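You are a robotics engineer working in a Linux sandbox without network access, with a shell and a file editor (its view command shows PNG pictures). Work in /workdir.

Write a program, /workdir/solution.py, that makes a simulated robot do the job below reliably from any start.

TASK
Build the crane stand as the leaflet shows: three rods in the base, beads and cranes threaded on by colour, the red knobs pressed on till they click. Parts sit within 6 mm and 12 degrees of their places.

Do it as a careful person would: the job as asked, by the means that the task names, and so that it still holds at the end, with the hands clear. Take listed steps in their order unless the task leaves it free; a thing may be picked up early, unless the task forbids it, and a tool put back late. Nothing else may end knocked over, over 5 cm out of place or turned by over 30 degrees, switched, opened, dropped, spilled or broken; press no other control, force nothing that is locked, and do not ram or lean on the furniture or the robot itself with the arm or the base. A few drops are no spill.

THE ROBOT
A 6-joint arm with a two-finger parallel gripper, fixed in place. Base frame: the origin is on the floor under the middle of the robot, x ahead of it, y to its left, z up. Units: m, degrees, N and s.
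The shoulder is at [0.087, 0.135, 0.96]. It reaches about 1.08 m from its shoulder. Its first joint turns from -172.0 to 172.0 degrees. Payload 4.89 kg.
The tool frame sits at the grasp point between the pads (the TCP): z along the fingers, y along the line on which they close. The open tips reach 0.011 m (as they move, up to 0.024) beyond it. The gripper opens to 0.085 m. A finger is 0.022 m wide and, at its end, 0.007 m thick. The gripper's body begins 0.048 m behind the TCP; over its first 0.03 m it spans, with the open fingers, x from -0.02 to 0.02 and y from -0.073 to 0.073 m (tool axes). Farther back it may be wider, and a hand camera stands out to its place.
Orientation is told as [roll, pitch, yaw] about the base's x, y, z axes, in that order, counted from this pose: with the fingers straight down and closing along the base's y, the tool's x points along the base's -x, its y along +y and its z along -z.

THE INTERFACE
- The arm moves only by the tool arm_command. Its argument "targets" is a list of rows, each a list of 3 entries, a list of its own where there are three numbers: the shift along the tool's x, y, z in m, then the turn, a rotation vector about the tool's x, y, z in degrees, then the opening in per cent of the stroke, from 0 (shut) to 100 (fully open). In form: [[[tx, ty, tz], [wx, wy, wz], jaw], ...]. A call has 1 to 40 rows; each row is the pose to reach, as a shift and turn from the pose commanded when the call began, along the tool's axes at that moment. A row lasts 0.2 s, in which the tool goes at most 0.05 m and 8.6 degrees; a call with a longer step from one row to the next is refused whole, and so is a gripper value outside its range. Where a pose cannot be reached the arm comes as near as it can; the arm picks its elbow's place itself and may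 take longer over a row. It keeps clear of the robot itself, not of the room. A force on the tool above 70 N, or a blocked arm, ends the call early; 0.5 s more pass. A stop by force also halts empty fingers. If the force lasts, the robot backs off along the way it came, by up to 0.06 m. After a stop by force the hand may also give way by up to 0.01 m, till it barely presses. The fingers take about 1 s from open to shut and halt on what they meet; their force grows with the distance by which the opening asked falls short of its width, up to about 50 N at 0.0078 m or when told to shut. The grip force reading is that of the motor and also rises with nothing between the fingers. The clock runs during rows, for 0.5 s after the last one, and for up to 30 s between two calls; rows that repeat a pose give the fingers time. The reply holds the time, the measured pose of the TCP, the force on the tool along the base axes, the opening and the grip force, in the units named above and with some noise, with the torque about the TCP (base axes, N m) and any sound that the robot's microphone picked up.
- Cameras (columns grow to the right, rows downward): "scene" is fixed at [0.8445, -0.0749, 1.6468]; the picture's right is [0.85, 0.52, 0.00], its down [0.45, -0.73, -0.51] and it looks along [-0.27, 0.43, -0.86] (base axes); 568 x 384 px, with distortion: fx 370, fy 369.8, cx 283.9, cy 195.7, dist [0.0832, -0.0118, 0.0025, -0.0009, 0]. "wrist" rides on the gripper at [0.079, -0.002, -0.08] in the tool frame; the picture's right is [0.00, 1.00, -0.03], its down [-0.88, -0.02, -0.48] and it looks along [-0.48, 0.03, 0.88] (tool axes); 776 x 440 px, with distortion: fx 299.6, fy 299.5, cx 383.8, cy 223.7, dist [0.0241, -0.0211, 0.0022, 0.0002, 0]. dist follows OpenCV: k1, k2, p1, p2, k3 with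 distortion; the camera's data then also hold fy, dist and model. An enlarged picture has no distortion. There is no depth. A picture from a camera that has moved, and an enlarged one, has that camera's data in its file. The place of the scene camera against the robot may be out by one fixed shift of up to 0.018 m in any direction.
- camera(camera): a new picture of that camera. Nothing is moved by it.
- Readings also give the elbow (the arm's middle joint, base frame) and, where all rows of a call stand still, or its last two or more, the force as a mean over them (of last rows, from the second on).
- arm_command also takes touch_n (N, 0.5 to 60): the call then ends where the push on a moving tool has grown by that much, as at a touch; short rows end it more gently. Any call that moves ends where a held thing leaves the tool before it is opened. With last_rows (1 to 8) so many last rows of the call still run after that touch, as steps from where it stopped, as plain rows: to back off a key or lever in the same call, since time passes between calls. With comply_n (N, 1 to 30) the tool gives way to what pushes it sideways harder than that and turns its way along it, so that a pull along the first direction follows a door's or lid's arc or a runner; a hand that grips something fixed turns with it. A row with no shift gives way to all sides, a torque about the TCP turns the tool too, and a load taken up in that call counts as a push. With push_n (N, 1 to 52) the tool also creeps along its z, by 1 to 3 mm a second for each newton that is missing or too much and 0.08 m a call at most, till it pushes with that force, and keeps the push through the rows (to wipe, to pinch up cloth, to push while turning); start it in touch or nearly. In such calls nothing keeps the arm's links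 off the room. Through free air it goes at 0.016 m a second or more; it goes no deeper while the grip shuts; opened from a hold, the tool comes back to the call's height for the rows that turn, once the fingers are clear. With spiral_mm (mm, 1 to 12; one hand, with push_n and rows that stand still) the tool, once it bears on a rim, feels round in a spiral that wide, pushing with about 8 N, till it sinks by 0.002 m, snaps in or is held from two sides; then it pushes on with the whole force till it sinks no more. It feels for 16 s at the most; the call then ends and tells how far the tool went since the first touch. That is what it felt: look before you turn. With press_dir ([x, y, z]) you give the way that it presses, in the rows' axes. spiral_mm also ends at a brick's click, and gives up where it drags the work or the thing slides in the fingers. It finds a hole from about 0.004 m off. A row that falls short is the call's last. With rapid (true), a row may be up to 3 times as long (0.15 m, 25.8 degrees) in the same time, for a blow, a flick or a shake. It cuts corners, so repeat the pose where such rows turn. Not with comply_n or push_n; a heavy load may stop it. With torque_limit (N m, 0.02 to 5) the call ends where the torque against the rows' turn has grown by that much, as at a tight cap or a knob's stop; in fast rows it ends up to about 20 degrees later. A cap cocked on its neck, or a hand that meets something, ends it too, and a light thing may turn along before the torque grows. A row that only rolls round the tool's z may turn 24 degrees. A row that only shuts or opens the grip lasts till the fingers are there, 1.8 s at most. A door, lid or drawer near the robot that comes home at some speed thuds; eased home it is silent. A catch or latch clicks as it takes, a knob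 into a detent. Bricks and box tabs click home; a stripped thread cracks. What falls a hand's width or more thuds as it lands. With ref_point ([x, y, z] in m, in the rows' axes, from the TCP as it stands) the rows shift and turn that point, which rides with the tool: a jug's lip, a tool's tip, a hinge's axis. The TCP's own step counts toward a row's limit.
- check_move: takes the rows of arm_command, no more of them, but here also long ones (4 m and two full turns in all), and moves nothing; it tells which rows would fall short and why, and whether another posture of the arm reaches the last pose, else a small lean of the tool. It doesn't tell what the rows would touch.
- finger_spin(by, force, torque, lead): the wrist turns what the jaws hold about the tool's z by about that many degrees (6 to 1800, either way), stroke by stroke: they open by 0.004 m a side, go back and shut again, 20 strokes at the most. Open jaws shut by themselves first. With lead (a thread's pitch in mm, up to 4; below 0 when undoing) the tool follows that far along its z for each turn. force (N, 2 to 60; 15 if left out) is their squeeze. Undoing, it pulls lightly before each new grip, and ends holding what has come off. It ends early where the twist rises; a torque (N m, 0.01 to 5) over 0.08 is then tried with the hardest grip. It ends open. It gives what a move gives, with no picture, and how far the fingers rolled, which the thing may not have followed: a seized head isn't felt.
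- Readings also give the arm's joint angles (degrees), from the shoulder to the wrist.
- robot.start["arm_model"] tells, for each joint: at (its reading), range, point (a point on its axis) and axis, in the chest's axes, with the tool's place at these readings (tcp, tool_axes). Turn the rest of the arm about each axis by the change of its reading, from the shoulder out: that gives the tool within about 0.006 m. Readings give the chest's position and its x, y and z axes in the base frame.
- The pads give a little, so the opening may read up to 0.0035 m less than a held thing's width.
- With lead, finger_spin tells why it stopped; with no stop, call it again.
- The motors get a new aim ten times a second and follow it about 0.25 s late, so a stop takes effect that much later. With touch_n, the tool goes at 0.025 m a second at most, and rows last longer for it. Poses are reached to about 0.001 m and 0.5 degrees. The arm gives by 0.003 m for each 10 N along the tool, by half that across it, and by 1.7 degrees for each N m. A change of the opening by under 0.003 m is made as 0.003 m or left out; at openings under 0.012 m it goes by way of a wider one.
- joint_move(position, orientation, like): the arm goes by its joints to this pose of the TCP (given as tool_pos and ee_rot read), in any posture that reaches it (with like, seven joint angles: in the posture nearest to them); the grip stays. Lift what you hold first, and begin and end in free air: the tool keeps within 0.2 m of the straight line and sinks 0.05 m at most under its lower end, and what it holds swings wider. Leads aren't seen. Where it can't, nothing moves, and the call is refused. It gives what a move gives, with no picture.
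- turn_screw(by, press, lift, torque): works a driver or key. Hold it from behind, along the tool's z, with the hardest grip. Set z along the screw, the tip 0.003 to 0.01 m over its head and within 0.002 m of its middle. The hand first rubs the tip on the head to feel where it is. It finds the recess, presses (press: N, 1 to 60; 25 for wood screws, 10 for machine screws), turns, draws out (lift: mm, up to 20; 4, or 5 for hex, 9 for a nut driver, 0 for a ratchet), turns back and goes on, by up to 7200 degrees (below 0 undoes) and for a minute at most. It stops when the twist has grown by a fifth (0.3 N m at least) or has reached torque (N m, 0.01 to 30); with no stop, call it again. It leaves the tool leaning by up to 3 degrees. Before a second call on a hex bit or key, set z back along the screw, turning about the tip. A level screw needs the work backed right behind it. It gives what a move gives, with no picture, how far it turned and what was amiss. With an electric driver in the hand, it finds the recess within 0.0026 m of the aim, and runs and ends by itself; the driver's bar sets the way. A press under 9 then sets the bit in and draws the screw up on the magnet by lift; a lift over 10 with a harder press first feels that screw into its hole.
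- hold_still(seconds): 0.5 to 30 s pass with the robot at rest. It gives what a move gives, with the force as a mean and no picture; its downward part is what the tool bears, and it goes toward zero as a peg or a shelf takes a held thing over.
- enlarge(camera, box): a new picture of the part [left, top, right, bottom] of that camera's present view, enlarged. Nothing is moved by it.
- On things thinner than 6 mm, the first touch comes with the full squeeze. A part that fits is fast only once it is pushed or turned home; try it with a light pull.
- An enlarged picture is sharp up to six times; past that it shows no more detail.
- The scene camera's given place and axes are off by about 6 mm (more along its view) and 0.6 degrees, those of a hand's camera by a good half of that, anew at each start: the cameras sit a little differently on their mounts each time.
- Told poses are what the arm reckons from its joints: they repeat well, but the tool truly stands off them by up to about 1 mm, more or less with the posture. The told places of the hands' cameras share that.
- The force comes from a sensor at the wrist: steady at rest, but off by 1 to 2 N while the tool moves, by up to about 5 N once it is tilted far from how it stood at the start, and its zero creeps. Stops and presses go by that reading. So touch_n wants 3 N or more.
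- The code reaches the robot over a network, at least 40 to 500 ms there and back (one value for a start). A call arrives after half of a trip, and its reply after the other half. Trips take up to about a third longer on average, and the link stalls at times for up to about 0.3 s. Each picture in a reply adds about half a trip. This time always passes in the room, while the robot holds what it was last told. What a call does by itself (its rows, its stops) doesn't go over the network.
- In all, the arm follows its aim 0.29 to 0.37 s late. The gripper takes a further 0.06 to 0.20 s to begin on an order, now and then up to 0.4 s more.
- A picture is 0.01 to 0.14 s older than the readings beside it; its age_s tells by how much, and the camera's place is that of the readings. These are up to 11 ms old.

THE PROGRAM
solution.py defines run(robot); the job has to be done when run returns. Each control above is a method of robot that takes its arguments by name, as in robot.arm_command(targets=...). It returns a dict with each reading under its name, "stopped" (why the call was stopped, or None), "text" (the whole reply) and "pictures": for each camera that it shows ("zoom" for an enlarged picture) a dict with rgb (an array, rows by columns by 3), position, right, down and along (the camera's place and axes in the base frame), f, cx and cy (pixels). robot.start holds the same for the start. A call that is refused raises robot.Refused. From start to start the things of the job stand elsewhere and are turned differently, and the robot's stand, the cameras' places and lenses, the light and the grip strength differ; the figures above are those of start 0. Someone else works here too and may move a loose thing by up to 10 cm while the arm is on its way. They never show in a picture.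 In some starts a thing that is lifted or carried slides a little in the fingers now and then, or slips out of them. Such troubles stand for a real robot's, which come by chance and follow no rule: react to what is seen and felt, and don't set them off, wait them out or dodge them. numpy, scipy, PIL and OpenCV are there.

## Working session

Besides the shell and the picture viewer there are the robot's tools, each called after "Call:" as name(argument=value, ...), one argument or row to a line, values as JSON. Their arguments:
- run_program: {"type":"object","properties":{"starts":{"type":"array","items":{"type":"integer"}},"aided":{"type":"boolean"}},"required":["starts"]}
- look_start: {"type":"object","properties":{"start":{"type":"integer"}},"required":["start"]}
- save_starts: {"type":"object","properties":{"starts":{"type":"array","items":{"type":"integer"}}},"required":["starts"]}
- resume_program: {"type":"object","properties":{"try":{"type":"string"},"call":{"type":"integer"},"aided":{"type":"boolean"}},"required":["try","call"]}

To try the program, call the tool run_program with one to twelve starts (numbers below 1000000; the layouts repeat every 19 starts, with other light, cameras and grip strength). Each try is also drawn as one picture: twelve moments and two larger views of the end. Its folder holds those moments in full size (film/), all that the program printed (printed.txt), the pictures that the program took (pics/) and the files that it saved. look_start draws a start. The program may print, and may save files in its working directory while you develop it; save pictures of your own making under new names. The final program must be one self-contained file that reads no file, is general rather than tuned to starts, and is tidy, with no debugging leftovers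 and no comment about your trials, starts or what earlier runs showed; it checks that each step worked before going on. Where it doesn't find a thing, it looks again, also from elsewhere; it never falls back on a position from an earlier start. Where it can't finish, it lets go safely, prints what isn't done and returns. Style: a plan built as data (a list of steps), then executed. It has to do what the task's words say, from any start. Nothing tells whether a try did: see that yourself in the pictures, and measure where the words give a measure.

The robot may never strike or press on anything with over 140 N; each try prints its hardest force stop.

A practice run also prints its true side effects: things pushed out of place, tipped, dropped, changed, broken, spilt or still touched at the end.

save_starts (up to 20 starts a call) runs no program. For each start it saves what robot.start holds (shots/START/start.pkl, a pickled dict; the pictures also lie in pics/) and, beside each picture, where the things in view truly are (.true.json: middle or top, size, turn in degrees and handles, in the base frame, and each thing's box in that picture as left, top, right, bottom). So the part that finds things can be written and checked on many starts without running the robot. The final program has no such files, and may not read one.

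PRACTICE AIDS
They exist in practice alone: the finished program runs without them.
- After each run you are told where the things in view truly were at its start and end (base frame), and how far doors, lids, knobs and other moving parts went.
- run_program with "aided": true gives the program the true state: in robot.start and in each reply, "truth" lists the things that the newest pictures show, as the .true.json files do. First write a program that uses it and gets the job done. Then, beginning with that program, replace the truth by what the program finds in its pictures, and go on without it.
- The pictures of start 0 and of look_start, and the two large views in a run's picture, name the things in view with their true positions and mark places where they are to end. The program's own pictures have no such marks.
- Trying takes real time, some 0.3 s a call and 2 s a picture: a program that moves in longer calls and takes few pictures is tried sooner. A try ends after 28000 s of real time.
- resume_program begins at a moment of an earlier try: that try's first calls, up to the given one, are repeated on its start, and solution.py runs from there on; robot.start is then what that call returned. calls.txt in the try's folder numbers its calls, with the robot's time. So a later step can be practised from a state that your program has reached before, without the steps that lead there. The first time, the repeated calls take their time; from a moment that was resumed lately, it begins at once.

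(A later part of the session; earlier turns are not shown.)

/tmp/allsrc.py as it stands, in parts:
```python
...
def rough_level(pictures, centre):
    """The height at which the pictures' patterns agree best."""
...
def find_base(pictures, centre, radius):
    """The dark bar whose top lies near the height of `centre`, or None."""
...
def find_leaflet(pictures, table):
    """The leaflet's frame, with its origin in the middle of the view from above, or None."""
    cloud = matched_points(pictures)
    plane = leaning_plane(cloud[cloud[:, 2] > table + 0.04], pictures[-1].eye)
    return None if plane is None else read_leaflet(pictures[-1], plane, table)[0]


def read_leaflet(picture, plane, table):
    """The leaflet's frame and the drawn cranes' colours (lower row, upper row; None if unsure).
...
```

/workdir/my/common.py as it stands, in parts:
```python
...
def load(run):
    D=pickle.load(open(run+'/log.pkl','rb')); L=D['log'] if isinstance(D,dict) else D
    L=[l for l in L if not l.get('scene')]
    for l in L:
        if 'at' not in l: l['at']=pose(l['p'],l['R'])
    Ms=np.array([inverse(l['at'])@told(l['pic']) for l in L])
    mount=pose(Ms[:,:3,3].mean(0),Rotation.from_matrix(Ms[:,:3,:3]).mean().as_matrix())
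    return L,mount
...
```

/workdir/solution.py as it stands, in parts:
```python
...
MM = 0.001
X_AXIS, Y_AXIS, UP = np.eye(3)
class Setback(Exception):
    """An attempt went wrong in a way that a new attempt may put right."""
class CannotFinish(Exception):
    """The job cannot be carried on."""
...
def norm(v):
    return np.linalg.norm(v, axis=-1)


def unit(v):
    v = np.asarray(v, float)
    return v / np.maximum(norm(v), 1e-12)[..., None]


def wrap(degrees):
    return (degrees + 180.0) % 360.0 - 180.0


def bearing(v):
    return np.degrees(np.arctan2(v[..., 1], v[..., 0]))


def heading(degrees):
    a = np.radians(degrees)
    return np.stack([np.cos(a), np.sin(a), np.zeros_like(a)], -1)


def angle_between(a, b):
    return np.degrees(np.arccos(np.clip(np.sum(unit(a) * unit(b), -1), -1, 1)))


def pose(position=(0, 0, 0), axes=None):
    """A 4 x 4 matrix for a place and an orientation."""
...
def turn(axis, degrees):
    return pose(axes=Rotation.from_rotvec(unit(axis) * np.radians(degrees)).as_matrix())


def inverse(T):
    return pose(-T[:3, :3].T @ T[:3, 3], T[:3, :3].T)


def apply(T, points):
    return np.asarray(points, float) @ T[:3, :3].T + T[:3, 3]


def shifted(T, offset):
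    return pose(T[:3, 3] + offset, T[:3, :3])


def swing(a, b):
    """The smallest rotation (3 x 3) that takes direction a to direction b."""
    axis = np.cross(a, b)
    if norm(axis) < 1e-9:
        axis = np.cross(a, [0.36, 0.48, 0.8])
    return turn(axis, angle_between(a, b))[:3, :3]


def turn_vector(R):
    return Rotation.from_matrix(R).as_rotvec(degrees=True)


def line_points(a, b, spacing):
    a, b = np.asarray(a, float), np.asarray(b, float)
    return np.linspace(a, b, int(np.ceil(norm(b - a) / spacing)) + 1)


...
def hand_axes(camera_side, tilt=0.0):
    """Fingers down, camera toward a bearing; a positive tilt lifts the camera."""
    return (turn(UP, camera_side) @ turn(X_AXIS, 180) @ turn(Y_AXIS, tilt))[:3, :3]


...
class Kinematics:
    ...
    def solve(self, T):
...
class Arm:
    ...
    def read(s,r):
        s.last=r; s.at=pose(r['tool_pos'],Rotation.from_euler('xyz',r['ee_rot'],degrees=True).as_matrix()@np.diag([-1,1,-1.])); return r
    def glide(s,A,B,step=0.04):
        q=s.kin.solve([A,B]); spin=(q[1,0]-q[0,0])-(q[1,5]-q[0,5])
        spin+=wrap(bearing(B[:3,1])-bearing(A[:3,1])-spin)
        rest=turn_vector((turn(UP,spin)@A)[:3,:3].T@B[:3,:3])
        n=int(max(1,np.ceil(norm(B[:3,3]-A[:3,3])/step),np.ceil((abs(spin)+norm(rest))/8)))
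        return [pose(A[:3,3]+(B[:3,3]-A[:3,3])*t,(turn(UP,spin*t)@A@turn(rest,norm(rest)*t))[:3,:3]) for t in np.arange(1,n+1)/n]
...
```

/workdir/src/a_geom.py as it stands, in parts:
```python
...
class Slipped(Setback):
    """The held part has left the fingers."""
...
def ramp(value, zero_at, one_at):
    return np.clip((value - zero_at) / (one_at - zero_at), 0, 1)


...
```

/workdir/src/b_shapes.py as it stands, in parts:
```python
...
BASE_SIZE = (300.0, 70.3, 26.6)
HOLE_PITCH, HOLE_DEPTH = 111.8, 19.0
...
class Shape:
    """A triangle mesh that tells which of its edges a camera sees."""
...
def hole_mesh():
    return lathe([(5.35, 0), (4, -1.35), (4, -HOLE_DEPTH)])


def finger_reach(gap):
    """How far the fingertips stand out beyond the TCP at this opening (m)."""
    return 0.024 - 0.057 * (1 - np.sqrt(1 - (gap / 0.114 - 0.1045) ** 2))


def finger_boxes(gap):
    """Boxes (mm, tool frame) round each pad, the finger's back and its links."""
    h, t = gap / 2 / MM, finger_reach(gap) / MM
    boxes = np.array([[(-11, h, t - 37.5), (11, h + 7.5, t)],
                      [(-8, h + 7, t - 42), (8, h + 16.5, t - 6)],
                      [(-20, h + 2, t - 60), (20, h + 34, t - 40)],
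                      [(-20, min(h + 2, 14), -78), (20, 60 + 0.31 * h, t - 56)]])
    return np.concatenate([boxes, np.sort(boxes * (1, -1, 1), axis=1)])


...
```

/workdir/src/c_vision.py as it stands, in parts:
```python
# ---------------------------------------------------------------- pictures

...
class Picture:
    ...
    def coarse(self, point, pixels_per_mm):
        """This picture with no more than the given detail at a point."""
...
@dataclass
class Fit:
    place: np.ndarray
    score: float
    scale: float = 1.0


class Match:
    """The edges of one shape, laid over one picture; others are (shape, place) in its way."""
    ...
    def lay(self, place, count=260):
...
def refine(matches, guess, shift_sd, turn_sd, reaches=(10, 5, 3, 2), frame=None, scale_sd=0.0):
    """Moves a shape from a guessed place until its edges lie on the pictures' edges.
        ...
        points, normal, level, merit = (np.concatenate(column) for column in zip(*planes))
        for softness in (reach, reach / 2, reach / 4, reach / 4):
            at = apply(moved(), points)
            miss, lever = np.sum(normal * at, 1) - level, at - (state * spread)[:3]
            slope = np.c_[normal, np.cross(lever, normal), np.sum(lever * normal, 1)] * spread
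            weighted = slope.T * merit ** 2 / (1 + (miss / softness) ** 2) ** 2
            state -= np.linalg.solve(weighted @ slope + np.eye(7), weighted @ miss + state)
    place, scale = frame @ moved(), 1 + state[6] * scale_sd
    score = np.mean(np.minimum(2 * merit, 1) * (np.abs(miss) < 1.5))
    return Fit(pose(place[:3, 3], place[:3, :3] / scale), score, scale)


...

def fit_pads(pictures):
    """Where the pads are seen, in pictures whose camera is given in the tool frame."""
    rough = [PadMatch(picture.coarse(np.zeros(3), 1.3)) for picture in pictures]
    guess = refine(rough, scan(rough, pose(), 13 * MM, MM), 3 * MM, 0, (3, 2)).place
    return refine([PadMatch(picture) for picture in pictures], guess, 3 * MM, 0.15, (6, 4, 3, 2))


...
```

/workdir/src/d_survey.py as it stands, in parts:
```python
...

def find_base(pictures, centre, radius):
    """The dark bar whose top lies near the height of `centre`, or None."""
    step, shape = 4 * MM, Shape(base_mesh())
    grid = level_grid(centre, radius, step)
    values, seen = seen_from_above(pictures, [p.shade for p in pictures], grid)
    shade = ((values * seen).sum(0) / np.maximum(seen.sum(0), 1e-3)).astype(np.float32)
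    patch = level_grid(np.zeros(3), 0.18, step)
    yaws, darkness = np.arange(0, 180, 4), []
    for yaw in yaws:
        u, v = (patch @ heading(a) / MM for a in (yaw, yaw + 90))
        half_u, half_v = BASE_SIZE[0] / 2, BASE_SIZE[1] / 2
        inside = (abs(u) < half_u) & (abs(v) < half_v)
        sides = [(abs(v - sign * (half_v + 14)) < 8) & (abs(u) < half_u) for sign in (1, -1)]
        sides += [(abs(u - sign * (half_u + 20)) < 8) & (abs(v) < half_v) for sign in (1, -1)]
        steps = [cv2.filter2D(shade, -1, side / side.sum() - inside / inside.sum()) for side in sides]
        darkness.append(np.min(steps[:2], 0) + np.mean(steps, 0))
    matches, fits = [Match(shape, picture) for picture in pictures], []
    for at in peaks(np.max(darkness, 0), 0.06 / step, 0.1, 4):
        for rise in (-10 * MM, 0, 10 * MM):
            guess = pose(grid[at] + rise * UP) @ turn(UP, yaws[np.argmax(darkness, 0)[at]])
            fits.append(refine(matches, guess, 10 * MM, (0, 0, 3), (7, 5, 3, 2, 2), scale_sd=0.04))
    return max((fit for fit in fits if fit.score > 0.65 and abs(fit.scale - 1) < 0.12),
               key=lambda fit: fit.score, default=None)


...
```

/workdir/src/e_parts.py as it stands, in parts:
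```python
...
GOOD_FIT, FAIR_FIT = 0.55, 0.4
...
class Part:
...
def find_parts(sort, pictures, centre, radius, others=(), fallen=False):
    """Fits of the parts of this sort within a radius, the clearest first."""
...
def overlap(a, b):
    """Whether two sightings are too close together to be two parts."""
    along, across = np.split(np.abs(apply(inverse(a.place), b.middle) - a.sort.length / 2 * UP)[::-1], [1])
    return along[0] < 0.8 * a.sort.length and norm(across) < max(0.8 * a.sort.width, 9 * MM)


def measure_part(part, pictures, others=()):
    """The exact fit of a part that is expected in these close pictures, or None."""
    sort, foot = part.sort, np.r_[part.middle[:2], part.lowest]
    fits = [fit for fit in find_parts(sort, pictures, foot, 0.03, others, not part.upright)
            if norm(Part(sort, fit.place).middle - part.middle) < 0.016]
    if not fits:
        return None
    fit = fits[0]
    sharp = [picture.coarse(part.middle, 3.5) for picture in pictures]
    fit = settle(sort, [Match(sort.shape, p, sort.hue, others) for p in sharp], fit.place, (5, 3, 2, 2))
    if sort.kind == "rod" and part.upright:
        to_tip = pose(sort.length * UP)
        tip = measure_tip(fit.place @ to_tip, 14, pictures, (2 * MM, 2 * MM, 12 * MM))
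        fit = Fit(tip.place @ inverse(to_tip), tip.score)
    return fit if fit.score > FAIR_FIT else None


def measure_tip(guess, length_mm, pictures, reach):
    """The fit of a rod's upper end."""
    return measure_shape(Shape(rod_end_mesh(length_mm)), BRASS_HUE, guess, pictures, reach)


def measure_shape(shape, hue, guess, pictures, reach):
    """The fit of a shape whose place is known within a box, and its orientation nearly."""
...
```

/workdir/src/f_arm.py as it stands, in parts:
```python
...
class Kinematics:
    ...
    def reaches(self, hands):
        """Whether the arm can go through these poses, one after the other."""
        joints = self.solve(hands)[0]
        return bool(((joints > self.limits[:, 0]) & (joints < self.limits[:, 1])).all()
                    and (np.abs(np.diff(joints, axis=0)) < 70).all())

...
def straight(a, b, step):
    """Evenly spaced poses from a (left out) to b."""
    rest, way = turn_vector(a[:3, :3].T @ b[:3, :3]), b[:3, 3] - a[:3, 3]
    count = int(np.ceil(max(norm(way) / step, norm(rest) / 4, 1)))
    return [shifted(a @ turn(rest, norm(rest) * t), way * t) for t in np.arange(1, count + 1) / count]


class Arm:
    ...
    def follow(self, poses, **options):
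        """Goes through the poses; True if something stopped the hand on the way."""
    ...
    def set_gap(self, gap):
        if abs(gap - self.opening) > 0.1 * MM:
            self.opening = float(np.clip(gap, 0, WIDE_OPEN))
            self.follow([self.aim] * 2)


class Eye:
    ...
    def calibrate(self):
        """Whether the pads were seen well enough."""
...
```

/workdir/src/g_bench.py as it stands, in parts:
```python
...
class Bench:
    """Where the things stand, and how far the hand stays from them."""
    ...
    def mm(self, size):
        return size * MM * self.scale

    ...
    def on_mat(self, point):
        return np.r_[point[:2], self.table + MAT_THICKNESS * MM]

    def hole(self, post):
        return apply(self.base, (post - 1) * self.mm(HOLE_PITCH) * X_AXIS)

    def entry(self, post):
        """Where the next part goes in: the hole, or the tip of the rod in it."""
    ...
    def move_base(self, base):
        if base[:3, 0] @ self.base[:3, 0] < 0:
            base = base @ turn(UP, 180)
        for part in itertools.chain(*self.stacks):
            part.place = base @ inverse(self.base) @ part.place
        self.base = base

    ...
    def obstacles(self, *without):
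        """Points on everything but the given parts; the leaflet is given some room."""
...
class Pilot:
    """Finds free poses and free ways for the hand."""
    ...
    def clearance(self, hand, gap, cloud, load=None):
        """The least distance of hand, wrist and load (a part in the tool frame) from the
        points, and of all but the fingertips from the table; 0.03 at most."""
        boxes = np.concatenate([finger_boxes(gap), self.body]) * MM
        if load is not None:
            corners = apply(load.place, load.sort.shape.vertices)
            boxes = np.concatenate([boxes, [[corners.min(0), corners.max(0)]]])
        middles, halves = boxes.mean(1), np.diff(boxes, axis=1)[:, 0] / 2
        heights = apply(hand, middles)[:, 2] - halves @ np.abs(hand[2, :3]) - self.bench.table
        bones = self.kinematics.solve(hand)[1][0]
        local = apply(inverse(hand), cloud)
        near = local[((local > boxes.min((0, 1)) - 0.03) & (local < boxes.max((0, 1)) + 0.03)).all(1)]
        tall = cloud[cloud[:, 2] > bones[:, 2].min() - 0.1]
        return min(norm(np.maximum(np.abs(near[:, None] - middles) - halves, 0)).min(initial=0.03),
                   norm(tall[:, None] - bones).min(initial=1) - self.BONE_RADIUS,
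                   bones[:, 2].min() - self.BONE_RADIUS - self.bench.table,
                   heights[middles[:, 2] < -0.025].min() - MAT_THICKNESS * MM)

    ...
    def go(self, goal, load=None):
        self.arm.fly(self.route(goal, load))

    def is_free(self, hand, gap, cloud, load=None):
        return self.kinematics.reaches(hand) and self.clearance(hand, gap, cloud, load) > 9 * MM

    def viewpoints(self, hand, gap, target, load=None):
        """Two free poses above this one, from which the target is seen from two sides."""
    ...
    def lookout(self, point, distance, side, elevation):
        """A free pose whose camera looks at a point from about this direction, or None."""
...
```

```bash
cd /workdir && cat > src/h_plan.py <<'E'
# ---------------------------------------------------------------- choosing grips

# The point of the part's axis that is gripped (mm below its top), how far the
# fingertips reach past it, and by how much the fingers squeeze.
GRIPS = {"rod": (18, 14, 3.6), "bead": (9.4, 5, 2), "crane": (4.5, 5, 2), "knob": (6.5, 4.5, 4)}
HOVER = 14 * MM


@dataclass
class Stance:
    """How the hand holds a part over a post; `hand` has the part's lower end at the origin."""
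    cost: float
    hand: np.ndarray
    drop: float
    views: list


@dataclass
class Grasp:
    cost: float
    part: Part
    place: np.ndarray
    hand: np.ndarray
    opening: float
    above: np.ndarray
    views: list


def upright_grips(part):
    """(cost, the part's place, the hand's pose) for grips that come from the part's top."""
    sort = part.sort
    below, bite, _ = GRIPS[sort.kind]
    for side, tilt in itertools.product(range(0, 360, 15), (0, -10, 10, -20, 20, -30, 30, -42)):
        askew = abs(wrap(2 * side)) / 2 if sort.kind == "crane" else 0
        reach = finger_reach(sort.width) - (bite - 2.5 * ramp(askew, 15, 45)) * MM
        hand = pose((sort.length - below * MM) * UP, hand_axes(side, tilt)) @ pose(-reach * UP)
        yield 0.3 * abs(tilt) + 0.5 * askew, part.place, part.place @ hand @ pose()


def lying_grips(part):
    """The same for a lying part: the hand leans toward the end that is to come up."""
    sort = part.sort
    flipped = part.place @ pose(sort.length * UP) @ turn(X_AXIS, 180)
    share, leans, spare = (0.8, (12, 20), 0) if sort.kind == "rod" else (0.55, (40, 30, 20), MM)
    for place in [part.place, flipped] if sort.kind == "bead" else [part.place]:
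        axis = place[:3, 2]
        across = unit(np.cross(axis, UP))
        spot = pose(apply(place, share * sort.length * UP),
                    np.array([np.cross(across, axis), across, axis]).T)
        for (rank, lean), sign in itertools.product(enumerate(leans), (1, -1)):
            hand = spot @ pose(axes=hand_axes(90 + 90 * sign, sign * (90 - lean)))
            corner = apply(hand, (11 * MM * sign, 0, finger_reach(sort.width))) - hand[:3, 3]
            depth = min(spot[2, 3] - part.lowest - spare, 8 * MM)
            yield 5 * rank, place, shifted(hand, 2 * MM * axis - depth * UP - corner)


def pinched(place):
    """A part's place in the tool frame once the pads have centred it."""
    axis = place[:3, 2]
    return pose(place[:3, 3] * (1, 0, 1), swing(axis, unit(axis * (1, 0, 1))) @ place[:3, :3])


class Planner:
    """Chooses grips that are free and in reach both where a part lies and where it goes."""

    def __init__(self, pilot):
        self.pilot, self.bench, self.arm = pilot, pilot.bench, pilot.arm
        self.kinematics = pilot.kinematics
        self.blocked = []

    def awkwardness(self, hand):
        roll = self.kinematics.solve(hand)[0][0, 5]
        change = norm(turn_vector(self.arm.aim[:3, :3].T @ hand[:3, :3]))
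        nearby = norm((self.arm.aim - hand)[:2, 3]) < 0.1
        return 0.3 * angle_between(hand[:3, 2], -UP) + 0.03 * abs(roll) + 0.05 * change * nearby

    def stance(self, load, post):
        """The best way to bring a part (in the tool frame) down on a post, or None."""
        bench, sort = self.bench, load.sort
        entry, seat, rod = bench.entry(post), bench.seat(sort, post), bench.stacks[post][:1]
        cloud = bench.obstacles(*rod)
        shaft = apply(rod[0].place, rod[0].sort.skin) if rod else np.zeros((0, 3))
        spins = [bearing(bench.base[:3, 0])] if sort.kind == "crane" else range(0, 360, 15)
        hands = [turn(UP, spin) @ inverse(load.place) for spin in spins]
        costs = [self.awkwardness(shifted(hand, entry)) for hand in hands]

        def is_clear(hand):
            return (self.pilot.clearance(hand, sort.width + 8 * MM, cloud) > 3.5 * MM
                    and self.pilot.clearance(hand, sort.width + 4 * MM, shaft) > 3.5 * MM)

        for k in np.argsort(costs):
            above, way = shifted(hands[k], entry + HOVER * UP), line_points(entry, seat, 3 * MM)
            if not self.kinematics.reaches([above, shifted(hands[k], seat)]):
                continue
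            clear = list(itertools.takewhile(lambda p: is_clear(shifted(hands[k], p)), way))
            if len(clear) < min(len(way), 9):
                continue
            views = self.pilot.viewpoints(above, sort.width, entry, load)
            if views:
                drop = (clear[-1] - seat)[2]
                cost = costs[k] + (25 + drop / MM) * (sort.kind == "crane" and drop > 0)
                return Stance(cost, hands[k], drop, views)
        return None

    def grasp(self, part, post):
        """The best way to take a part that is to go on a post, or None."""
        sort, cloud, best = part.sort, self.bench.obstacles(part), None
        own = apply(part.place, sort.skin)
        limbs = own[norm(sort.skin[:, :2]) > sort.width / 2 + 2.5 * MM]
        lying = sort.kind != "crane" and abs(part.place[2, 2]) < 0.6
        grips = [(cost + self.awkwardness(hand), place, hand)
                 for cost, place, hand in (lying_grips if lying else upright_grips)(part)]
        for cost, place, hand in sorted(grips, key=lambda grip: grip[0]):
            if best and cost + 4 > best.cost:
                break
            tips = apply(hand, finger_reach(sort.width) * UP)
            above = shifted(hand, (own[:, 2].max() + HOVER - tips[2]) * UP)
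            if not self.kinematics.reaches([above, hand]):
                continue
            for opening in sort.width + np.array([10, 7, 5]) * MM:
                room = min(self.pilot.clearance(shifted(hand, rise * UP), opening, cloud)
                           for rise in (0, 0.012, 0.03))
                room = min(room, 3 * self.pilot.clearance(hand, opening, limbs))
                if room > 6 * MM:
                    break
            cost += 6 * max(7 - room / MM, 0) + 40 * sum(
                norm((hand - other)[:3, 3]) < 0.02 and abs(hand[:3, 1] @ other[:3, 1]) > 0.9
                and hand[:3, 2] @ other[:3, 2] > 0.97 for other in self.blocked)
            if room < MM or best and cost > best.cost:
                continue
            stance = self.stance(Part(sort, pinched(inverse(hand) @ place)), post)
            if stance and (not best or cost + stance.cost < best.cost):
                views = self.pilot.viewpoints(above, opening, focus(part))
                if views:
                    best = Grasp(cost + stance.cost, part, place, hand, opening, above, views)
        return best


def focus(part):
    """The point of a part that matters for the grip."""
    return apply(part.place, part.sort.length * UP * (0.88 if part.sort.kind == "rod" else 0.6))


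E
sed -i 's/ @ hand @ pose()$/ @ hand/' src/h_plan.py
cat > src/i_scout.py <<'E'
# ---------------------------------------------------------------- looking round

KIT = {"rod": 3, "bead": 6, "knob": 3, "crane": 1, "ring": 3, "peg": 12}
CLOSE_FIELD = {"rod": 0.075, "bead": 0.065, "knob": 0.065, "crane": 0.125}


def look_over_table(arm, eye, scene, span, height):
    """Pictures along an arc round the place that the scene camera is aimed at, and that place."""
    hub, along = arm.kinematics.hub * (1, 1, 0), np.array(scene["along"])
    ahead = bearing(scene["position"] + along * (height - 0.45 - scene["position"][2]) / along[2] - hub)
    stations = [(ahead + side, 2, height) for side in range(-span, span + 1, 15)]
    pictures = []
    for towards, tilt, level in stations + [(ahead, -32, height - 0.05)]:
        axes = hand_axes(towards + 180, tilt)
        hand = pose(hub + 0.5 * heading(towards) + level * UP - axes @ eye.mount[:3, 3], axes)
        arm.fly(arm.kinematics.glide(arm.aim, hand, 0.03))
        pictures.append(eye.take())
    return pictures, hub + 0.72 * heading(ahead)


def survey(arm, eye, scene):
    """Finds the base and the leaflet."""
    start_height = arm.aim[2, 3]
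    for _ in range(3):
        arm.fly(arm.kinematics.glide(arm.aim, shifted(arm.aim, 0.04 * UP), 0.03))
        if eye.calibrate():
            break
    else:
        raise CannotFinish("the wrist camera does not show the fingers")
    for span, rise in ((30, 0.18), (45, 0.24), (60, 0.15)):
        pictures, centre = look_over_table(arm, eye, scene, span, start_height + rise)
        centre[2] = rough_level(pictures[:-1], centre) + 11 * MM
        base = find_base(pictures[:-1], centre, 0.015 * span)
        leaflet = base and find_leaflet(pictures, base.place[2, 3] - BASE_SIZE[2] * MM)
        if leaflet is not None:
            facing = turn(UP, 0 if base.place[:3, 0] @ leaflet[:3, 0] > 0 else 180)
            return Bench(base.place @ facing, base.scale, leaflet), pictures[:-1]
    raise CannotFinish("the base and the leaflet were not both found")


class Scout:
    """Keeps the knowledge of the table up to date."""

    def __init__(self, pilot):
        self.pilot, self.bench, self.arm, self.eye = pilot, pilot.bench, pilot.arm, pilot.eye

    def pictures_from(self, views, point, field, load=None):
        pictures = []
        for view in views:
            if view is not None:
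                self.pilot.go(view, load)
                pictures.append(self.eye.take(point, field))
        return pictures

    def read_colours(self):
        bench = self.bench
        for side, elevation in ((0, 50), (20, 40), (-20, 40), (0, 65)):
            middle = apply(bench.leaflet, (-0.085, 0.01, 0))
            view = self.pilot.lookout(middle, 0.48, side, elevation)
            for picture in self.pictures_from([view], middle, 0.25):
                leaflet, colours = read_leaflet(picture, bench.leaflet, bench.table)
                if colours:
                    bench.leaflet = leaflet
                    return colours
        raise CannotFinish("the colours on the leaflet could not be read")

    def known(self, sort):
        return [part for part in self.bench.loose if part.sort is sort]

    def unbuilt(self, sort):
        return KIT[sort.kind] - sum(part.sort is sort for part in itertools.chain(*self.bench.stacks))

    def register(self, pictures, centre, radius, kinds, fallen=False):
        """Notes the parts in the pictures; they displace older sightings of their sort."""
        bench = self.bench
        for kind, sort in itertools.product(kinds, bench.sorts.values()):
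            if sort.kind != kind or self.unbuilt(sort) <= 0:
                continue
            screens = bench.screens() + [(part.sort.shape, part.place) for part in bench.loose
                                         if part.sort.kind == "crane" != kind]
            seen = [Part(sort, fit.place)
                    for fit in find_parts(sort, pictures, centre, radius, screens, fallen)]
            older = [part for part in self.known(sort) if not any(overlap(part, new) for new in seen)]
            older.sort(key=lambda part: -norm(part.middle - centre))
            bench.loose = ([part for part in bench.loose if part.sort is not sort]
                           + (seen + older)[:self.unbuilt(sort)])

    def search(self, point, turned=0):
        """Looks closely at the table round a point."""
        bench, centre = self.bench, self.bench.on_mat(point)
        self.arm.set_gap(WIDE_OPEN)
        views = [self.pilot.lookout(centre, 0.4, side + turned, elevation)
                 for side, elevation in ((-40, 62), (0, 72), (40, 62))]
        pictures = self.pictures_from(views, centre, 0.35)
        if len(pictures) > 1:
            self.register(pictures, centre, 0.22, ("crane", "rod", "bead", "knob", "ring", "peg"), True)
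            if norm((centre - bench.base[:3, 3])[:2]) < 0.2:
                self.register(pictures, bench.base[:3, 3], 0.16, ("crane", "rod", "bead", "knob"), True)

    def missing(self, sorts):
        return [sort for sort in sorts if len(self.known(sort)) < self.unbuilt(sort)]

    def search_for(self, sorts, point, most):
        """Searches at the point, then in ever farther places, until none is missing."""
        bench, hub = self.bench, self.arm.kinematics.hub * (1, 1, 0)
        ahead = bearing(bench.base[:3, 3] - hub)
        places = [hub + radius * heading(ahead + side) for radius, step in ((0.62, 20), (0.86, 16))
                  for side in np.arange(-3, 4) * step]
        places.sort(key=lambda place: norm((place - point)[:2]))
        for place in ([point] + places)[:most]:
            if not self.missing(sorts):
                return
            self.search(place)

    def take_stock(self, overview):
        bench = self.bench
        self.register(overview, bench.on_mat(bench.base[:3, 3]), 0.65, ("crane", "knob", "bead", "ring"))
        for kinds in (("rod", "bead", "knob", "ring"), ("crane",)):
            middles = [part.middle for part in bench.loose if part.sort.kind in kinds]
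            sorts = [sort for sort in bench.sorts.values() if sort.kind in kinds[:3]]
            self.search_for(sorts, np.mean(middles or [bench.base[:3, 3]], 0), 5)

    def find_base_again(self, load):
        bench = self.bench
        middle = bench.base[:3, 3]
        views = [self.pilot.lookout(middle, 0.46, side, 66) for side in (-40, 0, 40)]
        pictures = self.pictures_from(views, middle, 0.55, load)
        fit = find_base(pictures, middle, 0.35) if len(pictures) > 1 else None
        if fit:
            bench.move_base(shifted(fit.place, (middle[2] - fit.place[2, 3]) * UP))

    def fit_in_place(self, part, pictures):
        """The fit of a part that is thought to sit on a rod."""
        sort, frame = part.sort, pose(part.middle)
        others = [(other.sort.shape, other.place) for other in itertools.chain(*self.bench.stacks)
                  if other is not part and other.sort.kind != "rod" and other.middle[2] > part.middle[2]]
        rough, sharp = ([Match(sort.shape, p.coarse(part.middle, detail), sort.hue, others)
                         for p in pictures] for detail in (1.3, 3.5))
        spins = range(-36, 37, 12) if sort.kind == "crane" else [0]
        turn_sd = (1, 1, 10) if sort.kind == "crane" else 0
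        shift_sd = np.array([2, 2, 2 if len(pictures) > 1 else 0.02]) * MM
        fit = max((refine(rough, part.place @ turn(UP, spin), shift_sd, turn_sd, (7, 4, 2), frame)
                   for spin in spins), key=lambda fit: fit.score)
        return refine(sharp, fit.place, shift_sd, turn_sd, (4, 3, 2), frame)

    def sight_post(self, post, pictures):
        """Measures where the next part goes in; False if that is not seen where expected."""
        bench, stack = self.bench, self.bench.stacks[post]
        entry = bench.entry(post)
        if not stack:
            fit = measure_shape(Shape(hole_mesh(), bench.scale), None, pose(entry), pictures, 8 * MM)
            if fit.worst > FAIR_FIT:
                bench.base = shifted(bench.base, fit.place[:3, 3] - entry)
            return fit.worst > FAIR_FIT
        rod, reach = stack[0], np.array([6, 6, 1.5]) * MM
        bare = (entry - bench.seat(bench.sorts["bead"], post))[2]
        if bare < 0.02:
            crane = self.fit_in_place(stack[-1], pictures)
            if crane.worst < FAIR_FIT:
                return False
            top = apply(crane.place, stack[-1].sort.length * UP)
            entry, reach = top + bare * rod.place[:3, 2], np.full(3, 1.5 * MM)
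        fit = measure_tip(pose(entry, rod.place[:3, :3]), min(bare / MM - 2, 30), pictures, reach)
        if fit.worst > FAIR_FIT:
            entry = fit.place[:3, 3]
        elif bare >= 0.02:
            return False
        axis = unit(entry - rod.place[:3, 3])
        rod.place = pose(entry - rod.sort.length * axis, swing(UP, axis))
        return True

    def sight_load(self, load):
        """Measures how the part sits in the fingers; False if it is not seen there."""
        sort = load.sort
        point = self.arm.at @ load.place @ (0, 0, 0.015, 1)
        picture = self.eye.take(point[:3], 0.075 if sort.kind == "crane" else 0.055)
        axis = load.place[:3, 2]
        grip = load.place[:3, 3] + axis * ((0.016 * UP - load.place[:3, 3]) @ axis)
        frame = picture.hand @ pose(grip, np.array([np.cross(Y_AXIS, axis), Y_AXIS, axis]).T)
        rough, sharp = ([Match(sort.shape, picture.coarse(point[:3], detail), sort.hue)]
                        for detail in (1.6, 4))
        spin = 4 * (sort.kind == "crane")
        expected = picture.hand @ load.place
        fit = refine(rough, expected, 0.05 * MM, (0.2, 2, spin), (6, 4, 2), frame)
        fit = refine(sharp, fit.place, 0.05 * MM, (0.2, 2, spin), (4, 3, 2), frame)
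        if fit.score > FAIR_FIT:
            load.place = inverse(picture.hand) @ fit.place
        return fit.score > FAIR_FIT


E
cat > src/j_job.py <<'E'
# ---------------------------------------------------------------- the job

TOUCH_N = 5.0
MOST_PRESS_N = 60.0
ATTEMPTS = 7
POST_NAMES = ("left", "middle", "right")


@dataclass(frozen=True)
class Step:
    action: str
    part: str
    post: int

    def __str__(self):
        return f"{self.action} the {self.part} ({POST_NAMES[self.post]})"


def make_plan(colours):
    """The leaflet's steps: rods, beads, lower cranes, beads, upper cranes, knobs."""
    cranes = [f"{colour} crane" for colour in colours]
    layers = [["rod"] * 3, ["bead"] * 3, cranes[:3], ["bead"] * 3, cranes[3:]]
    plan = [Step("put", part, post) for layer in layers for post, part in enumerate(layer)]
    return plan + [Step(action, "knob", post) for post in range(3) for action in ("put", "press")]


class Builder:
    """Carries out the steps of the plan."""

    def __init__(self, pilot):
        self.pilot, self.bench, self.arm = pilot, pilot.bench, pilot.arm
        self.scout, self.planner = Scout(pilot), Planner(pilot)
        self.load = self.taken_from = None

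    def do(self, step):
        action = {"put": self.put, "press": self.press}[step.action]
        for _ in range(ATTEMPTS):
            try:
                return action(self.bench.sorts[step.part], step.post)
            except Setback as setback:
                print(f"{step}: {setback}")
        raise CannotFinish(f"gave up on: {step}")

    def put(self, sort, post):
        try:
            if self.load is None:
                self.take(self.approach(sort, post))
            stance = self.insert(post)
        except Slipped:
            self.load = None
            self.scout.search_for([sort], self.arm.at[:3, 3], 4)
            raise
        self.confirm(self.release(post), post, stance)

    def choose(self, sort, post):
        """The grasp of the handiest part of this sort."""
        if not self.scout.known(sort):
            self.scout.search_for([sort], self.arm.at[:3, 3], 15)
        parts = self.scout.known(sort)
        if not parts:
            raise CannotFinish(f"no {sort.name} is to be seen")
        grasps = [grasp for part in parts if (grasp := self.planner.grasp(part, post))]
        if not grasps:
            self.scout.search(parts[0].middle)
            raise Setback("the hand cannot get at it")
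        return min(grasps, key=lambda grasp: grasp.cost)

    def approach(self, sort, post):
        """Goes to a part, measures it from close by and settles on a grasp."""
        grasp = self.choose(sort, post)
        part = grasp.part
        for _ in range(2):
            self.arm.set_gap(grasp.opening)
            field = CLOSE_FIELD[sort.kind] if part.upright else max(0.125, 1.7 * sort.length)
            pictures = self.scout.pictures_from(grasp.views, focus(part), field)
            fit = measure_part(part, pictures, self.bench.screens())
            if fit is None:
                self.lose_sight_of(part)
            part.place, planned = fit.place, grasp.hand
            grasp = self.planner.grasp(part, post)
            if grasp is None:
                raise Setback("the hand cannot get at it")
            if norm(turn_vector(planned[:3, :3].T @ grasp.hand[:3, :3])) < 35:
                break
        return grasp

    def lose_sight_of(self, part):
        self.bench.loose.remove(part)
        self.scout.search_for([part.sort], part.middle, 3)
        raise Setback("it is not where it was seen")

    def take(self, grasp):
        arm, part, sort = self.arm, grasp.part, grasp.part.sort
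        arm.set_gap(grasp.opening)
        self.pilot.go(grasp.above)
        nearly = shifted(grasp.hand, 4 * MM * UP)
        if arm.follow(straight(arm.aim, nearly, 4 * MM) + straight(nearly, grasp.hand, 1.4 * MM),
                      touch_n=TOUCH_N):
            if (arm.at - grasp.hand)[2, 3] > 2.5 * MM:
                self.planner.blocked.append(grasp.hand)
                arm.fly(straight(arm.aim, grasp.above, 0.01))
                raise Setback("the fingers met something")
            arm.fly([shifted(arm.aim, 0.5 * MM * UP)])
        arm.set_gap(sort.width - self.bench.mm(GRIPS[sort.kind][2]))
        if not arm.opening + 0.6 * MM < arm.gap < sort.width + 1.5 * MM:
            arm.set_gap(grasp.opening)
            arm.fly(straight(arm.aim, grasp.above, 0.01))
            self.lose_sight_of(part)
        self.bench.loose.remove(part)
        self.load, self.taken_from = Part(sort, pinched(inverse(arm.at) @ grasp.place)), grasp
        freed = shifted(arm.aim, 0.018 * (part.place[:3, 2] if part.upright else UP))
        lifted = shifted(freed, (0.04 if sort.kind == "crane" else 0.025) * UP)
        arm.fly(straight(arm.aim, freed, 5 * MM) + straight(freed, lifted, 0.01))

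    def stance(self, post):
        stance = self.planner.stance(self.load, post)
        if stance is None:
            self.put_back()
            raise Setback("it cannot be brought there in this grip")
        return stance

    def insert(self, post):
        """Brings the held part down into its hole or onto its rod."""
        bench, scout, sort = self.bench, self.scout, self.load.sort
        for _ in range(4):
            field = 0.11 if sort.kind == "knob" else 0.06
            pictures = scout.pictures_from(self.stance(post).views, bench.entry(post) - 0.012 * UP
                                           * (sort.kind != "rod"), field, self.load)
            self.check_grip()
            if not scout.sight_post(post, pictures):
                scout.find_base_again(self.load)
                continue
            scout.sight_load(self.load)
            stance = self.stance(post)
            if self.lower(stance, post):
                return stance
        self.put_back()
        raise Setback("it would not go on")

    def check_grip(self):
        if self.arm.gap < self.arm.opening + 0.5 * MM:
            raise Slipped("it is no longer in the fingers")

    def lower(self, stance, post):
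        """Whether the part went down as far as it should."""
        arm, bench, sort = self.arm, self.bench, self.load.sort
        entry, seat = bench.entry(post), bench.seat(sort, post)
        depth = (entry - seat)[2] - stance.drop
        last = depth + (1.5 if sort.kind in ("rod", "knob") else -0.5) * MM

        def hand_at(sunk):
            return shifted(stance.hand, entry + sunk * (unit(seat - entry) if sunk > 0 else -UP))

        self.pilot.go(hand_at(-HOVER), self.load)
        marks = [-HOVER, -4 * MM, 4 * MM, max(last - 4 * MM, 5 * MM), last]
        arm.follow([hand for a, b, step in zip(marks, marks[1:], (4, 1.5, 5, 1.5))
                    for hand in straight(hand_at(a), hand_at(b), step * MM)], touch_n=TOUCH_N)
        self.check_grip()
        sunk = entry[2] - (arm.at @ self.load.place)[2, 3]
        if sunk > depth - 3.5 * MM:
            return True
        arm.fly(straight(arm.aim, hand_at(-HOVER), 6 * MM))
        return False

    def let_go(self, height):
        """Opens the fingers and lifts them to above a height."""
        arm, width = self.arm, self.load.sort.width
        self.load = None
        arm.set_gap(width + 8 * MM)
        rise = height + HOVER + 6 * MM - apply(arm.aim, finger_reach(width) * UP)[2]
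        arm.fly(arm.kinematics.glide(arm.aim, shifted(arm.aim, rise * UP), 0.012))

    def release(self, post):
        """Leaves the part on its post and tells where it should now be."""
        bench, sort = self.bench, self.load.sort
        part = Part(sort, pose(bench.seat(sort, post), bench.base[:3, :3]))
        self.let_go(max(bench.entry(post)[2], apply(part.place, sort.skin)[:, 2].max()))
        return part

    def put_back(self):
        """Sets the held part down where it was taken from."""
        grasp, arm = self.taken_from, self.arm
        self.pilot.go(shifted(grasp.hand, 0.045 * UP), self.load)
        arm.follow(straight(arm.aim, grasp.hand, 2 * MM), touch_n=TOUCH_N)
        self.bench.loose.append(grasp.part)
        self.let_go(apply(grasp.place, grasp.part.sort.skin)[:, 2].max())

    def confirm(self, part, post, stance):
        """Checks in a picture that the part sits in its place."""
        bench, scout, sort = self.bench, self.scout, part.sort
        for view in stance.views:
            pictures = scout.pictures_from([view], focus(part), CLOSE_FIELD[sort.kind])
            if sort.kind == "rod":
                expected = part.place @ pose(sort.length * UP)
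                fit = measure_tip(expected, 30, pictures, np.array([5, 5, 0]) * MM)
            else:
                expected, fit = part.place, scout.fit_in_place(part, pictures)
            if fit.score > FAIR_FIT and norm((fit.place - expected)[:3, 3]) < 6 * MM:
                bench.stacks[post].append(part)
                return
        scout.search_for([sort], part.middle, 3)
        raise Setback("it is not seen in its place")

    def press(self, sort, post):
        """Pushes the knob down with the shut fingertips until it clicks."""
        arm, knob = self.arm, self.bench.stacks[post][-1]
        top = apply(knob.place, sort.length * UP)
        arm.set_gap(0)
        cloud, facing = self.bench.obstacles(knob), bearing(arm.kinematics.hub - top)
        for tilt, side in itertools.product((0, -8, -16, -28), (0, 45, -45, 90, -90)):
            tips = (0.008 * (tilt != 0), 0, finger_reach(0))
            hand = pose(top, hand_axes(facing + side, tilt)) @ inverse(pose(tips))
            if all(self.pilot.is_free(shifted(hand, rise * UP), 0, cloud) for rise in (0, 0.03)):
                break
        else:
            raise CannotFinish("the hand cannot get at the knob")
        self.pilot.go(shifted(hand, HOVER * UP))
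        heard = len(arm.sounds)
        arm.follow(straight(arm.aim, shifted(hand, 3 * MM * UP), 4 * MM))
        unloaded = arm.force[2]
        while (not any("snap" in sound for sound in arm.sounds[heard:])
               and abs(arm.force[2] - unloaded) < MOST_PRESS_N and (hand - arm.at)[2, 3] < 7 * MM):
            goal = shifted(arm.aim, (hand - arm.at)[:3, 3] * (0.8, 0.8, 0) - 2.5 * MM * UP)
            if arm.follow(straight(arm.aim, goal, 1.3 * MM) + [goal] * 2):
                break
        clicked = any("snap" in sound for sound in arm.sounds[heard:])
        arm.follow(straight(arm.aim, hand, 3 * MM))
        arm.fly(straight(arm.aim, shifted(hand, 0.03 * UP), 8 * MM))
        if not clicked:
            raise Setback("no click was heard")


def run(robot):
    arm = Arm(robot)
    eye = Eye(robot, arm)
    builder, to_do = None, ["everything"]
    try:
        bench, overview = survey(arm, eye, robot.start["pictures"]["scene"])
        builder = Builder(Pilot(arm, eye, bench))
        to_do = make_plan(builder.scout.read_colours())
        builder.scout.take_stock(overview)
        while to_do:
            builder.do(to_do[0])
            to_do.pop(0)
        print("The crane stand is built.")
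    except (CannotFinish, Setback, robot.Refused) as trouble:
        print(f"Stopped: {trouble}. Not done: {'; '.join(map(str, to_do))}.")
        if builder and builder.load:
            builder.put_back()
    arm.follow(straight(arm.aim, arm.aim @ pose(-0.06 * UP), 0.02))
E
python - <<'E'
s=open('/workdir/src/c_vision.py').read()
s=s.replace('''    score: float
    scale: float = 1.0
''','''    score: float
    worst: float = 0.0
    scale: float = 1.0
''').replace('''class Fit:
''','''class Fit:
    """A fitted place; the share of the shape's edges that was seen, in all and in the worst picture."""
''')
s=s.replace('''    score = np.mean(np.minimum(2 * merit, 1) * (np.abs(miss) < 1.5))
    return Fit(pose(place[:3, 3], place[:3, :3] / scale), score, scale)''','''    hits = np.minimum(2 * merit, 1) * (np.abs(miss) < 1.5)
    worst = min(part.mean() for part in np.split(hits, np.cumsum([len(p[0]) for p in planes])[:-1]))
    return Fit(pose(place[:3, 3], place[:3, :3] / scale), hits.mean(), worst, scale)''')
open('/workdir/src/c_vision.py','w').write(s)
s=open('/workdir/src/e_parts.py').read()
s=s.replace("fit = Fit(tip.place @ inverse(to_tip), tip.score)\n    return fit if fit.score > FAIR_FIT","fit = Fit(tip.place @ inverse(to_tip), tip.score, tip.worst)\n    return fit if fit.worst > FAIR_FIT")
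open('/workdir/src/e_parts.py','w').write(s)
s=open('/workdir/src/g_bench.py').read()
s=s.replace("heights[middles[:, 2] < -0.025].min()","np.delete(heights, FINGERTIP_BOXES).min()")
s=s.replace('''    def hole(self, post):
''','''    def hole(self, post):
        if self.stacks[post]:
            return apply(self.stacks[post][0].place, self.mm(HOLE_DEPTH) * UP)
''')
open('/workdir/src/g_bench.py','w').write(s)
s=open('/workdir/src/b_shapes.py').read()
s=s.replace('''def finger_boxes(gap):''','''FINGERTIP_BOXES = [0, 1, 4, 5]


def finger_boxes(gap):''')
open('/workdir/src/b_shapes.py','w').write(s)
E
cat > dev/trace.py <<'E'


# ======== dev tracing
import time as _time, pickle as _pickle, traceback as _tb
np.set_printoptions(precision=2, suppress=True, linewidth=200)
_T0=_time.time(); _N=[0]; _LOG=[]; _PICS=[]; _STATE={}
def _say(*a): print('[%d %.0fs]'%(_N[0],_time.process_time()),*a,flush=True)
def _d(A,B): return '%s %s'%((A-B)[:3,3]*1000,turn_vector(A[:3,:3]@B[:3,:3].T))
def _fit(f): return 'None' if f is None else 'score %.2f/%.2f at %s lean %.1f yaw %.1f'%(f.score,f.worst,f.place[:3,3]*1000,angle_between(f.place[:3,2],UP),bearing(f.place[:3,0]))
def _overlay(name,shape,place,pictures):
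    ims=[]
    for p in pictures:
        im=p.rgb[:,:,::-1].copy(); m=Match(shape,p); m.lay(place)
        for q in m.pixels: cv2.circle(im,tuple(np.round(q*16).astype(int)),14,(255,0,255),-1,cv2.LINE_AA,4)
        ims.append(im)
    if ims: cv2.imwrite('ov_%03d_%s.jpg'%(_N[0],name.replace(' ','_')),np.hstack([i[:440] for i in ims]),[1,88])
def _hook(owner,name,after):
    old=owner[name] if isinstance(owner,dict) else getattr(owner,name)
    def new(*a,**k):
        g=after(*a,**k); next(g); r=old(*a,**k)
        try: g.send(r)
        except StopIteration: pass
        return r
    owner.__setitem__(name,new) if isinstance(owner,dict) else setattr(owner,name,new)
def _h(owner,name): return lambda f:_hook(owner,name,f)
@_h(globals(),'fit_pads')
def _(p):
    f=yield; _say('pads',_fit(f),turn_vector(f.place[:3,:3]))
@_h(globals(),'find_base')
def _(p,*a):
    f=yield; _say('base',_fit(f),f and f.scale)
@_h(globals(),'measure_part')
def _(part,pictures,*a):
    f=yield; _say('  measure',part.sort.name,_fit(f),'moved',f and (Part(part.sort,f.place).middle-part.middle)*1000)
    _overlay('m_'+part.sort.name,part.sort.shape,f.place if f else part.place,pictures)
@_h(globals(),'measure_shape')
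def _(shape,hue,guess,pictures,reach):
    f=yield; _say('    shape',_fit(f),'moved',(f.place-guess)[:3,3]*1000); _overlay('shape',shape,f.place,pictures)
@_h(Scout,'fit_in_place')
def _(s,part,pictures,*a):
    f=yield; _say('  inplace',part.sort.name,'%.2f/%.2f'%(f.score,f.worst),_d(f.place,part.place)); _overlay('in_'+part.sort.name,part.sort.shape,f.place,pictures)
@_h(Eye,'take')
def _(s,*a):
    p=yield; _PICS[:]=[p]
@_h(globals(),'refine')
def _(*a,**k):
    _STATE['fit']=yield
@_h(Scout,'sight_load')
def _(s,load,*a,**k):
    old=load.place.copy(); r=yield; _say('  load',r,'%.2f'%_STATE['fit'].score,_d(load.place,old)); _overlay('load',load.sort.shape,_PICS[0].hand@load.place,_PICS)
@_h(Scout,'read_colours')
def _(s):
    _say('colours',(yield))
@_h(Scout,'register')
def _(s,pictures,centre,*a):
    yield; _say('register',centre,' '.join('%s%d%s'%(k[:3],len(s.known(v)),'*'*sum(not p.upright for p in s.known(v))) for k,v in s.bench.sorts.items()))
    ims=[]
    for p in pictures[:3]:
        im=p.rgb[:440,:,::-1].copy()
        for part in s.bench.loose:
            m=Match(part.sort.shape,p); m.lay(part.place,120)
            for q in m.pixels: im[min(int(q[1]+.5),439),int(q[0]+.5)]=(255,0,255)
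        ims.append(im)
    cv2.imwrite('ov_%03d_reg.jpg'%_N[0],np.hstack(ims),[1,92])
@_h(Builder,'do')
def _(s,step):
    _say('STEP',step); yield
@_h(Builder,'take')
def _(s,g):
    _say('  take cost %.0f tilt %.0f open %.1f q'%(g.cost,angle_between(g.hand[:3,2],-UP),g.opening*1000),s.arm.kinematics.solve(g.hand)[0][0].round()); yield
    _say('  taken gap %.2f width %.2f'%(s.arm.gap*1000,g.part.sort.width*1000),'offcentre %.2f'%(1000*apply(inverse(g.hand),focus(g.part))[1]))
@_h(Builder,'lower')
def _(s,st,post,*a):
    r=yield; _say('  lower',r,'drop %.1f'%(st.drop*1000),'vs seat',((s.arm.at@s.load.place)[:3,3]-s.bench.seat(s.load.sort,post))*1000,'F',s.arm.force,'q',s.arm.kinematics.solve(s.arm.at)[0][0].round())
class _Robot:
    def __init__(s,r): s.r=r; s.start=r.start; s.Refused=r.Refused
    def __getattr__(s,name):
        def call(**k):
            _N[0]+=1; r=getattr(s.r,name)(**k)
            e={a:b for a,b in r.items() if a not in('pictures','text')}
            e['pictures']={c:{a:b for a,b in p.items() if a!='rgb'} for c,p in r.get('pictures',{}).items()}
            _LOG.append((name,k,e))
            if r.get('stopped') or r.get('heard'): _say('    !',(r.get('stopped') or '')[:70],r.get('heard'),np.array(r.get('force')),np.array(r.get('tool_pos'))*1000)
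            return r
        return call
_run=run
def run(robot):
    try: _run(_Robot(robot))
    except Exception: print(_tb.format_exc())
    _say('END real %.0f s'%(_time.time()-_T0),_LOG[-1][2].get('clock'))
    if not hasattr(robot,'replay'): _pickle.dump((robot.start,_LOG),open('calls.pkl','wb'))
E
cat > build.sh <<'E'
#!/bin/bash
# build.sh [final]
cd /workdir
cat src/*.py > solution.py
[ "$1" = final ] || cat dev/trace.py >> solution.py
python -m pyflakes solution.py 2>/dev/null | grep -v "redefinition of unused '_'"; python -c "import ast;ast.parse(open('/workdir/solution.py').read())"; wc -l solution.py
E
chmod +x build.sh; sed -i "s/if not hasattr(robot,'replay'):/if type(robot).__name__!='Replay':/" dev/trace.py; ./build.sh; python --version
```

```text
1847 solution.py
Python 3.13.15
```

Call:
run_program(
  starts=[0],
)

```text
start 0: the program ran to its end; ended at 1020 s after 550 calls; force stops 0; side effects: none; picture: runs/012_start0/film.png
truly, at the start (base frame, m): slate crane base middle [0.603, 0.394, 0.754], turned -49.0 degrees; brass rod middle [0.834, 0.298, 0.822], turned -14.0 degrees; white paper bead middle [0.732, 0.181, 0.761], turned -123.0 degrees; small red crane middle [0.491, 0.753, 0.764], turned -126.0 degrees; white paper bead middle [0.725, 0.106, 0.761], turned 120.0 degrees; small purple crane middle [0.431, 0.646, 0.772], turned 47.0 degrees; brass rod middle [0.88, 0.265, 0.822], turned 66.0 degrees; white paper bead middle [0.799, 0.14, 0.761], turned -20.0 degrees; small yellow crane middle [0.362, 0.571, 0.772], turned 47.0 degrees; white paper bead middle [0.785, 0.221, 0.761], turned 8.0 degrees; small orange crane middle [0.292, 0.496, 0.772], turned 47.0 degrees; brass rod middle [0.93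, 0.249, 0.822], turned 76.0 degrees; white paper bead middle [0.815, 0.105, 0.761], turned -147.0 degrees; small blue crane middle [0.274, 0.652, 0.772], turned 47.0 degrees; white paper bead middle [0.898, 0.152, 0.761], turned -79.0 degrees; small green crane middle [0.204, 0.577, 0.772], turned 47.0 degrees
truly, at the end (base frame, m): slate crane base middle [0.603, 0.394, 0.754], turned -49.0 degrees; white paper bead middle [0.68, 0.305, 0.781], turned -89.0 degrees; small red crane middle [0.526, 0.483, 0.818], turned 132.0 degrees; white paper bead middle [0.603, 0.394, 0.781], turned 123.0 degrees; small purple crane middle [0.525, 0.483, 0.876], turned -49.0 degrees; white paper bead middle [0.68, 0.306, 0.839], turned -3.0 degrees; small yellow crane middle [0.603, 0.394, 0.818], turned -48.0 degrees; white paper bead middle [0.525, 0.483, 0.839], turned 41.0 degrees; small orange crane middle [0.603, 0.394, 0.876], turned -50.0 degrees; brass rod middle [0.681, 0.306, 0.822], turned 91.0 degrees; white paper bead middle [0.603, 0.394, 0.839], turned -165.0 degrees; small blue crane middle [0.681, 0.306, 0.818], turned -50.0 degrees; white paper bead middle [0.525, 0.482, 0.781], turned -32.0 degrees; small green crane middle [0.681, 0.306, 0.876], turned 46.0 degrees; red end knob middle [0.603, 0.394, 0.897], turned -121.0 degrees; red end knob middle [0.775, 0.28, 0.758], turned 174.0 degrees
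44 745.88] lean 0.0 yaw 0.0 moved [-0.03  0.15 -0.53]
[360 59s]   take cost 0 tilt 0 open 27.8 q [  0.  36. 100. 136.  90.   0.]
[364 60s]   taken gap 18.00 width 17.82 offcentre 0.00
[365 60s]     ! stopped in row 9: the held thing left the tool; the commanded pose is  None [ 0.3 -0.7 -0.4] [634.9 176.8 867.5]
[372 65s] register [0.63 0.18 0.75] rod0 bea0 kno3 rin3 peg10 red0 ora0 yel0 gre0 blu0 pur0
put the knob (left): it slipped out of the fingers
[377 65s]   measure knob score 0.93/0.89 at [841.87 120.64 745.46] lean 0.0 yaw -0.0 moved [ 0.77  0.2  -0.78]
[377 65s]   take cost 1 tilt 0 open 27.8 q [ -1.  53.  67. 120.  90. -16.]
[381 66s]   taken gap 18.00 width 17.82 offcentre 0.00
[385 66s]   inplace purple crane 0.82/0.79 [-0.25 -0.14  1.14] [-0.11 -0.16 -0.09]
[385 66s]     shape score 0.75/0.67 at [525.25 482.38 894.28] lean 0.2 yaw 0.0 moved [ 0.73  0.24 -0.76]
[386 66s]   load True 0.73 [-0.05  0.    0.  ] [-0.   -0.17 -0.  ]
[388 66s]   lower True drop 0.0 vs seat [ 0.4   0.42 -0.76] F [ 0.2 -0.5  0.2] q [ 34.  29.  87. 115.  90.   5.]
[392 66s]   inplace knob 0.90/0.90 [-0.85  0.39 -0.  ] [0. 0. 0.]
[392 66s] STEP press the knob (left)
[400 66s]     !  snap [ 0.3 -0.3 16.4] [525.7 482.4 929.2]
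[402 66s] STEP put the knob (middle)
[407 67s]   measure knob score 0.88/0.81 at [646.53 142.59 746.16] lean 0.0 yaw -0.0 moved [-0.1   0.19 -0.27]
[407 67s]   take cost 0 tilt 0 open 27.8 q [  1.  33. 106. 139.  90.   1.]
[411 67s]   taken gap 17.70 width 17.82 offcentre -0.00
[415 67s]   inplace orange crane 0.76/0.75 [-0.55  0.94  2.28] [-0.43 -0.29 -0.77]
[415 67s]     shape score 0.47/0.41 at [603.25 394.25 893.53] lean 0.5 yaw 0.0 moved [ 0.52 -0.05 -1.12]
[416 67s]   load True 0.74 [-0.34  0.   -0.  ] [ 0.  -1.1 -0. ]
[418 67s]   lower True drop 0.0 vs seat [-0.18  0.12 -0.4 ] F [0.2 0.  2.6] q [ 25.  29.  86. 114.  90.  -5.]
[419 67s]     !  snap [-0.2 -0.5  0.2] [603.3 394.6 918. ]
[422 67s]   inplace knob 0.78/0.78 [-1.39 -0.29 -0.  ] [0. 0. 0.]
[422 67s] STEP press the knob (middle)
press the knob (middle): no click was heard
press the knob (middle): no click was heard
press the knob (middle): no click was heard
press the knob (middle): no click was heard
press the knob (middle): no click was heard
press the knob (middle): no click was heard
press the knob (middle): no click was heard
Stopped: gave up on: press the knob (middle). Not done: press the knob (middle); put the knob (right); press the knob (right).
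[550 68s] END real 1656 s 1020.0
```

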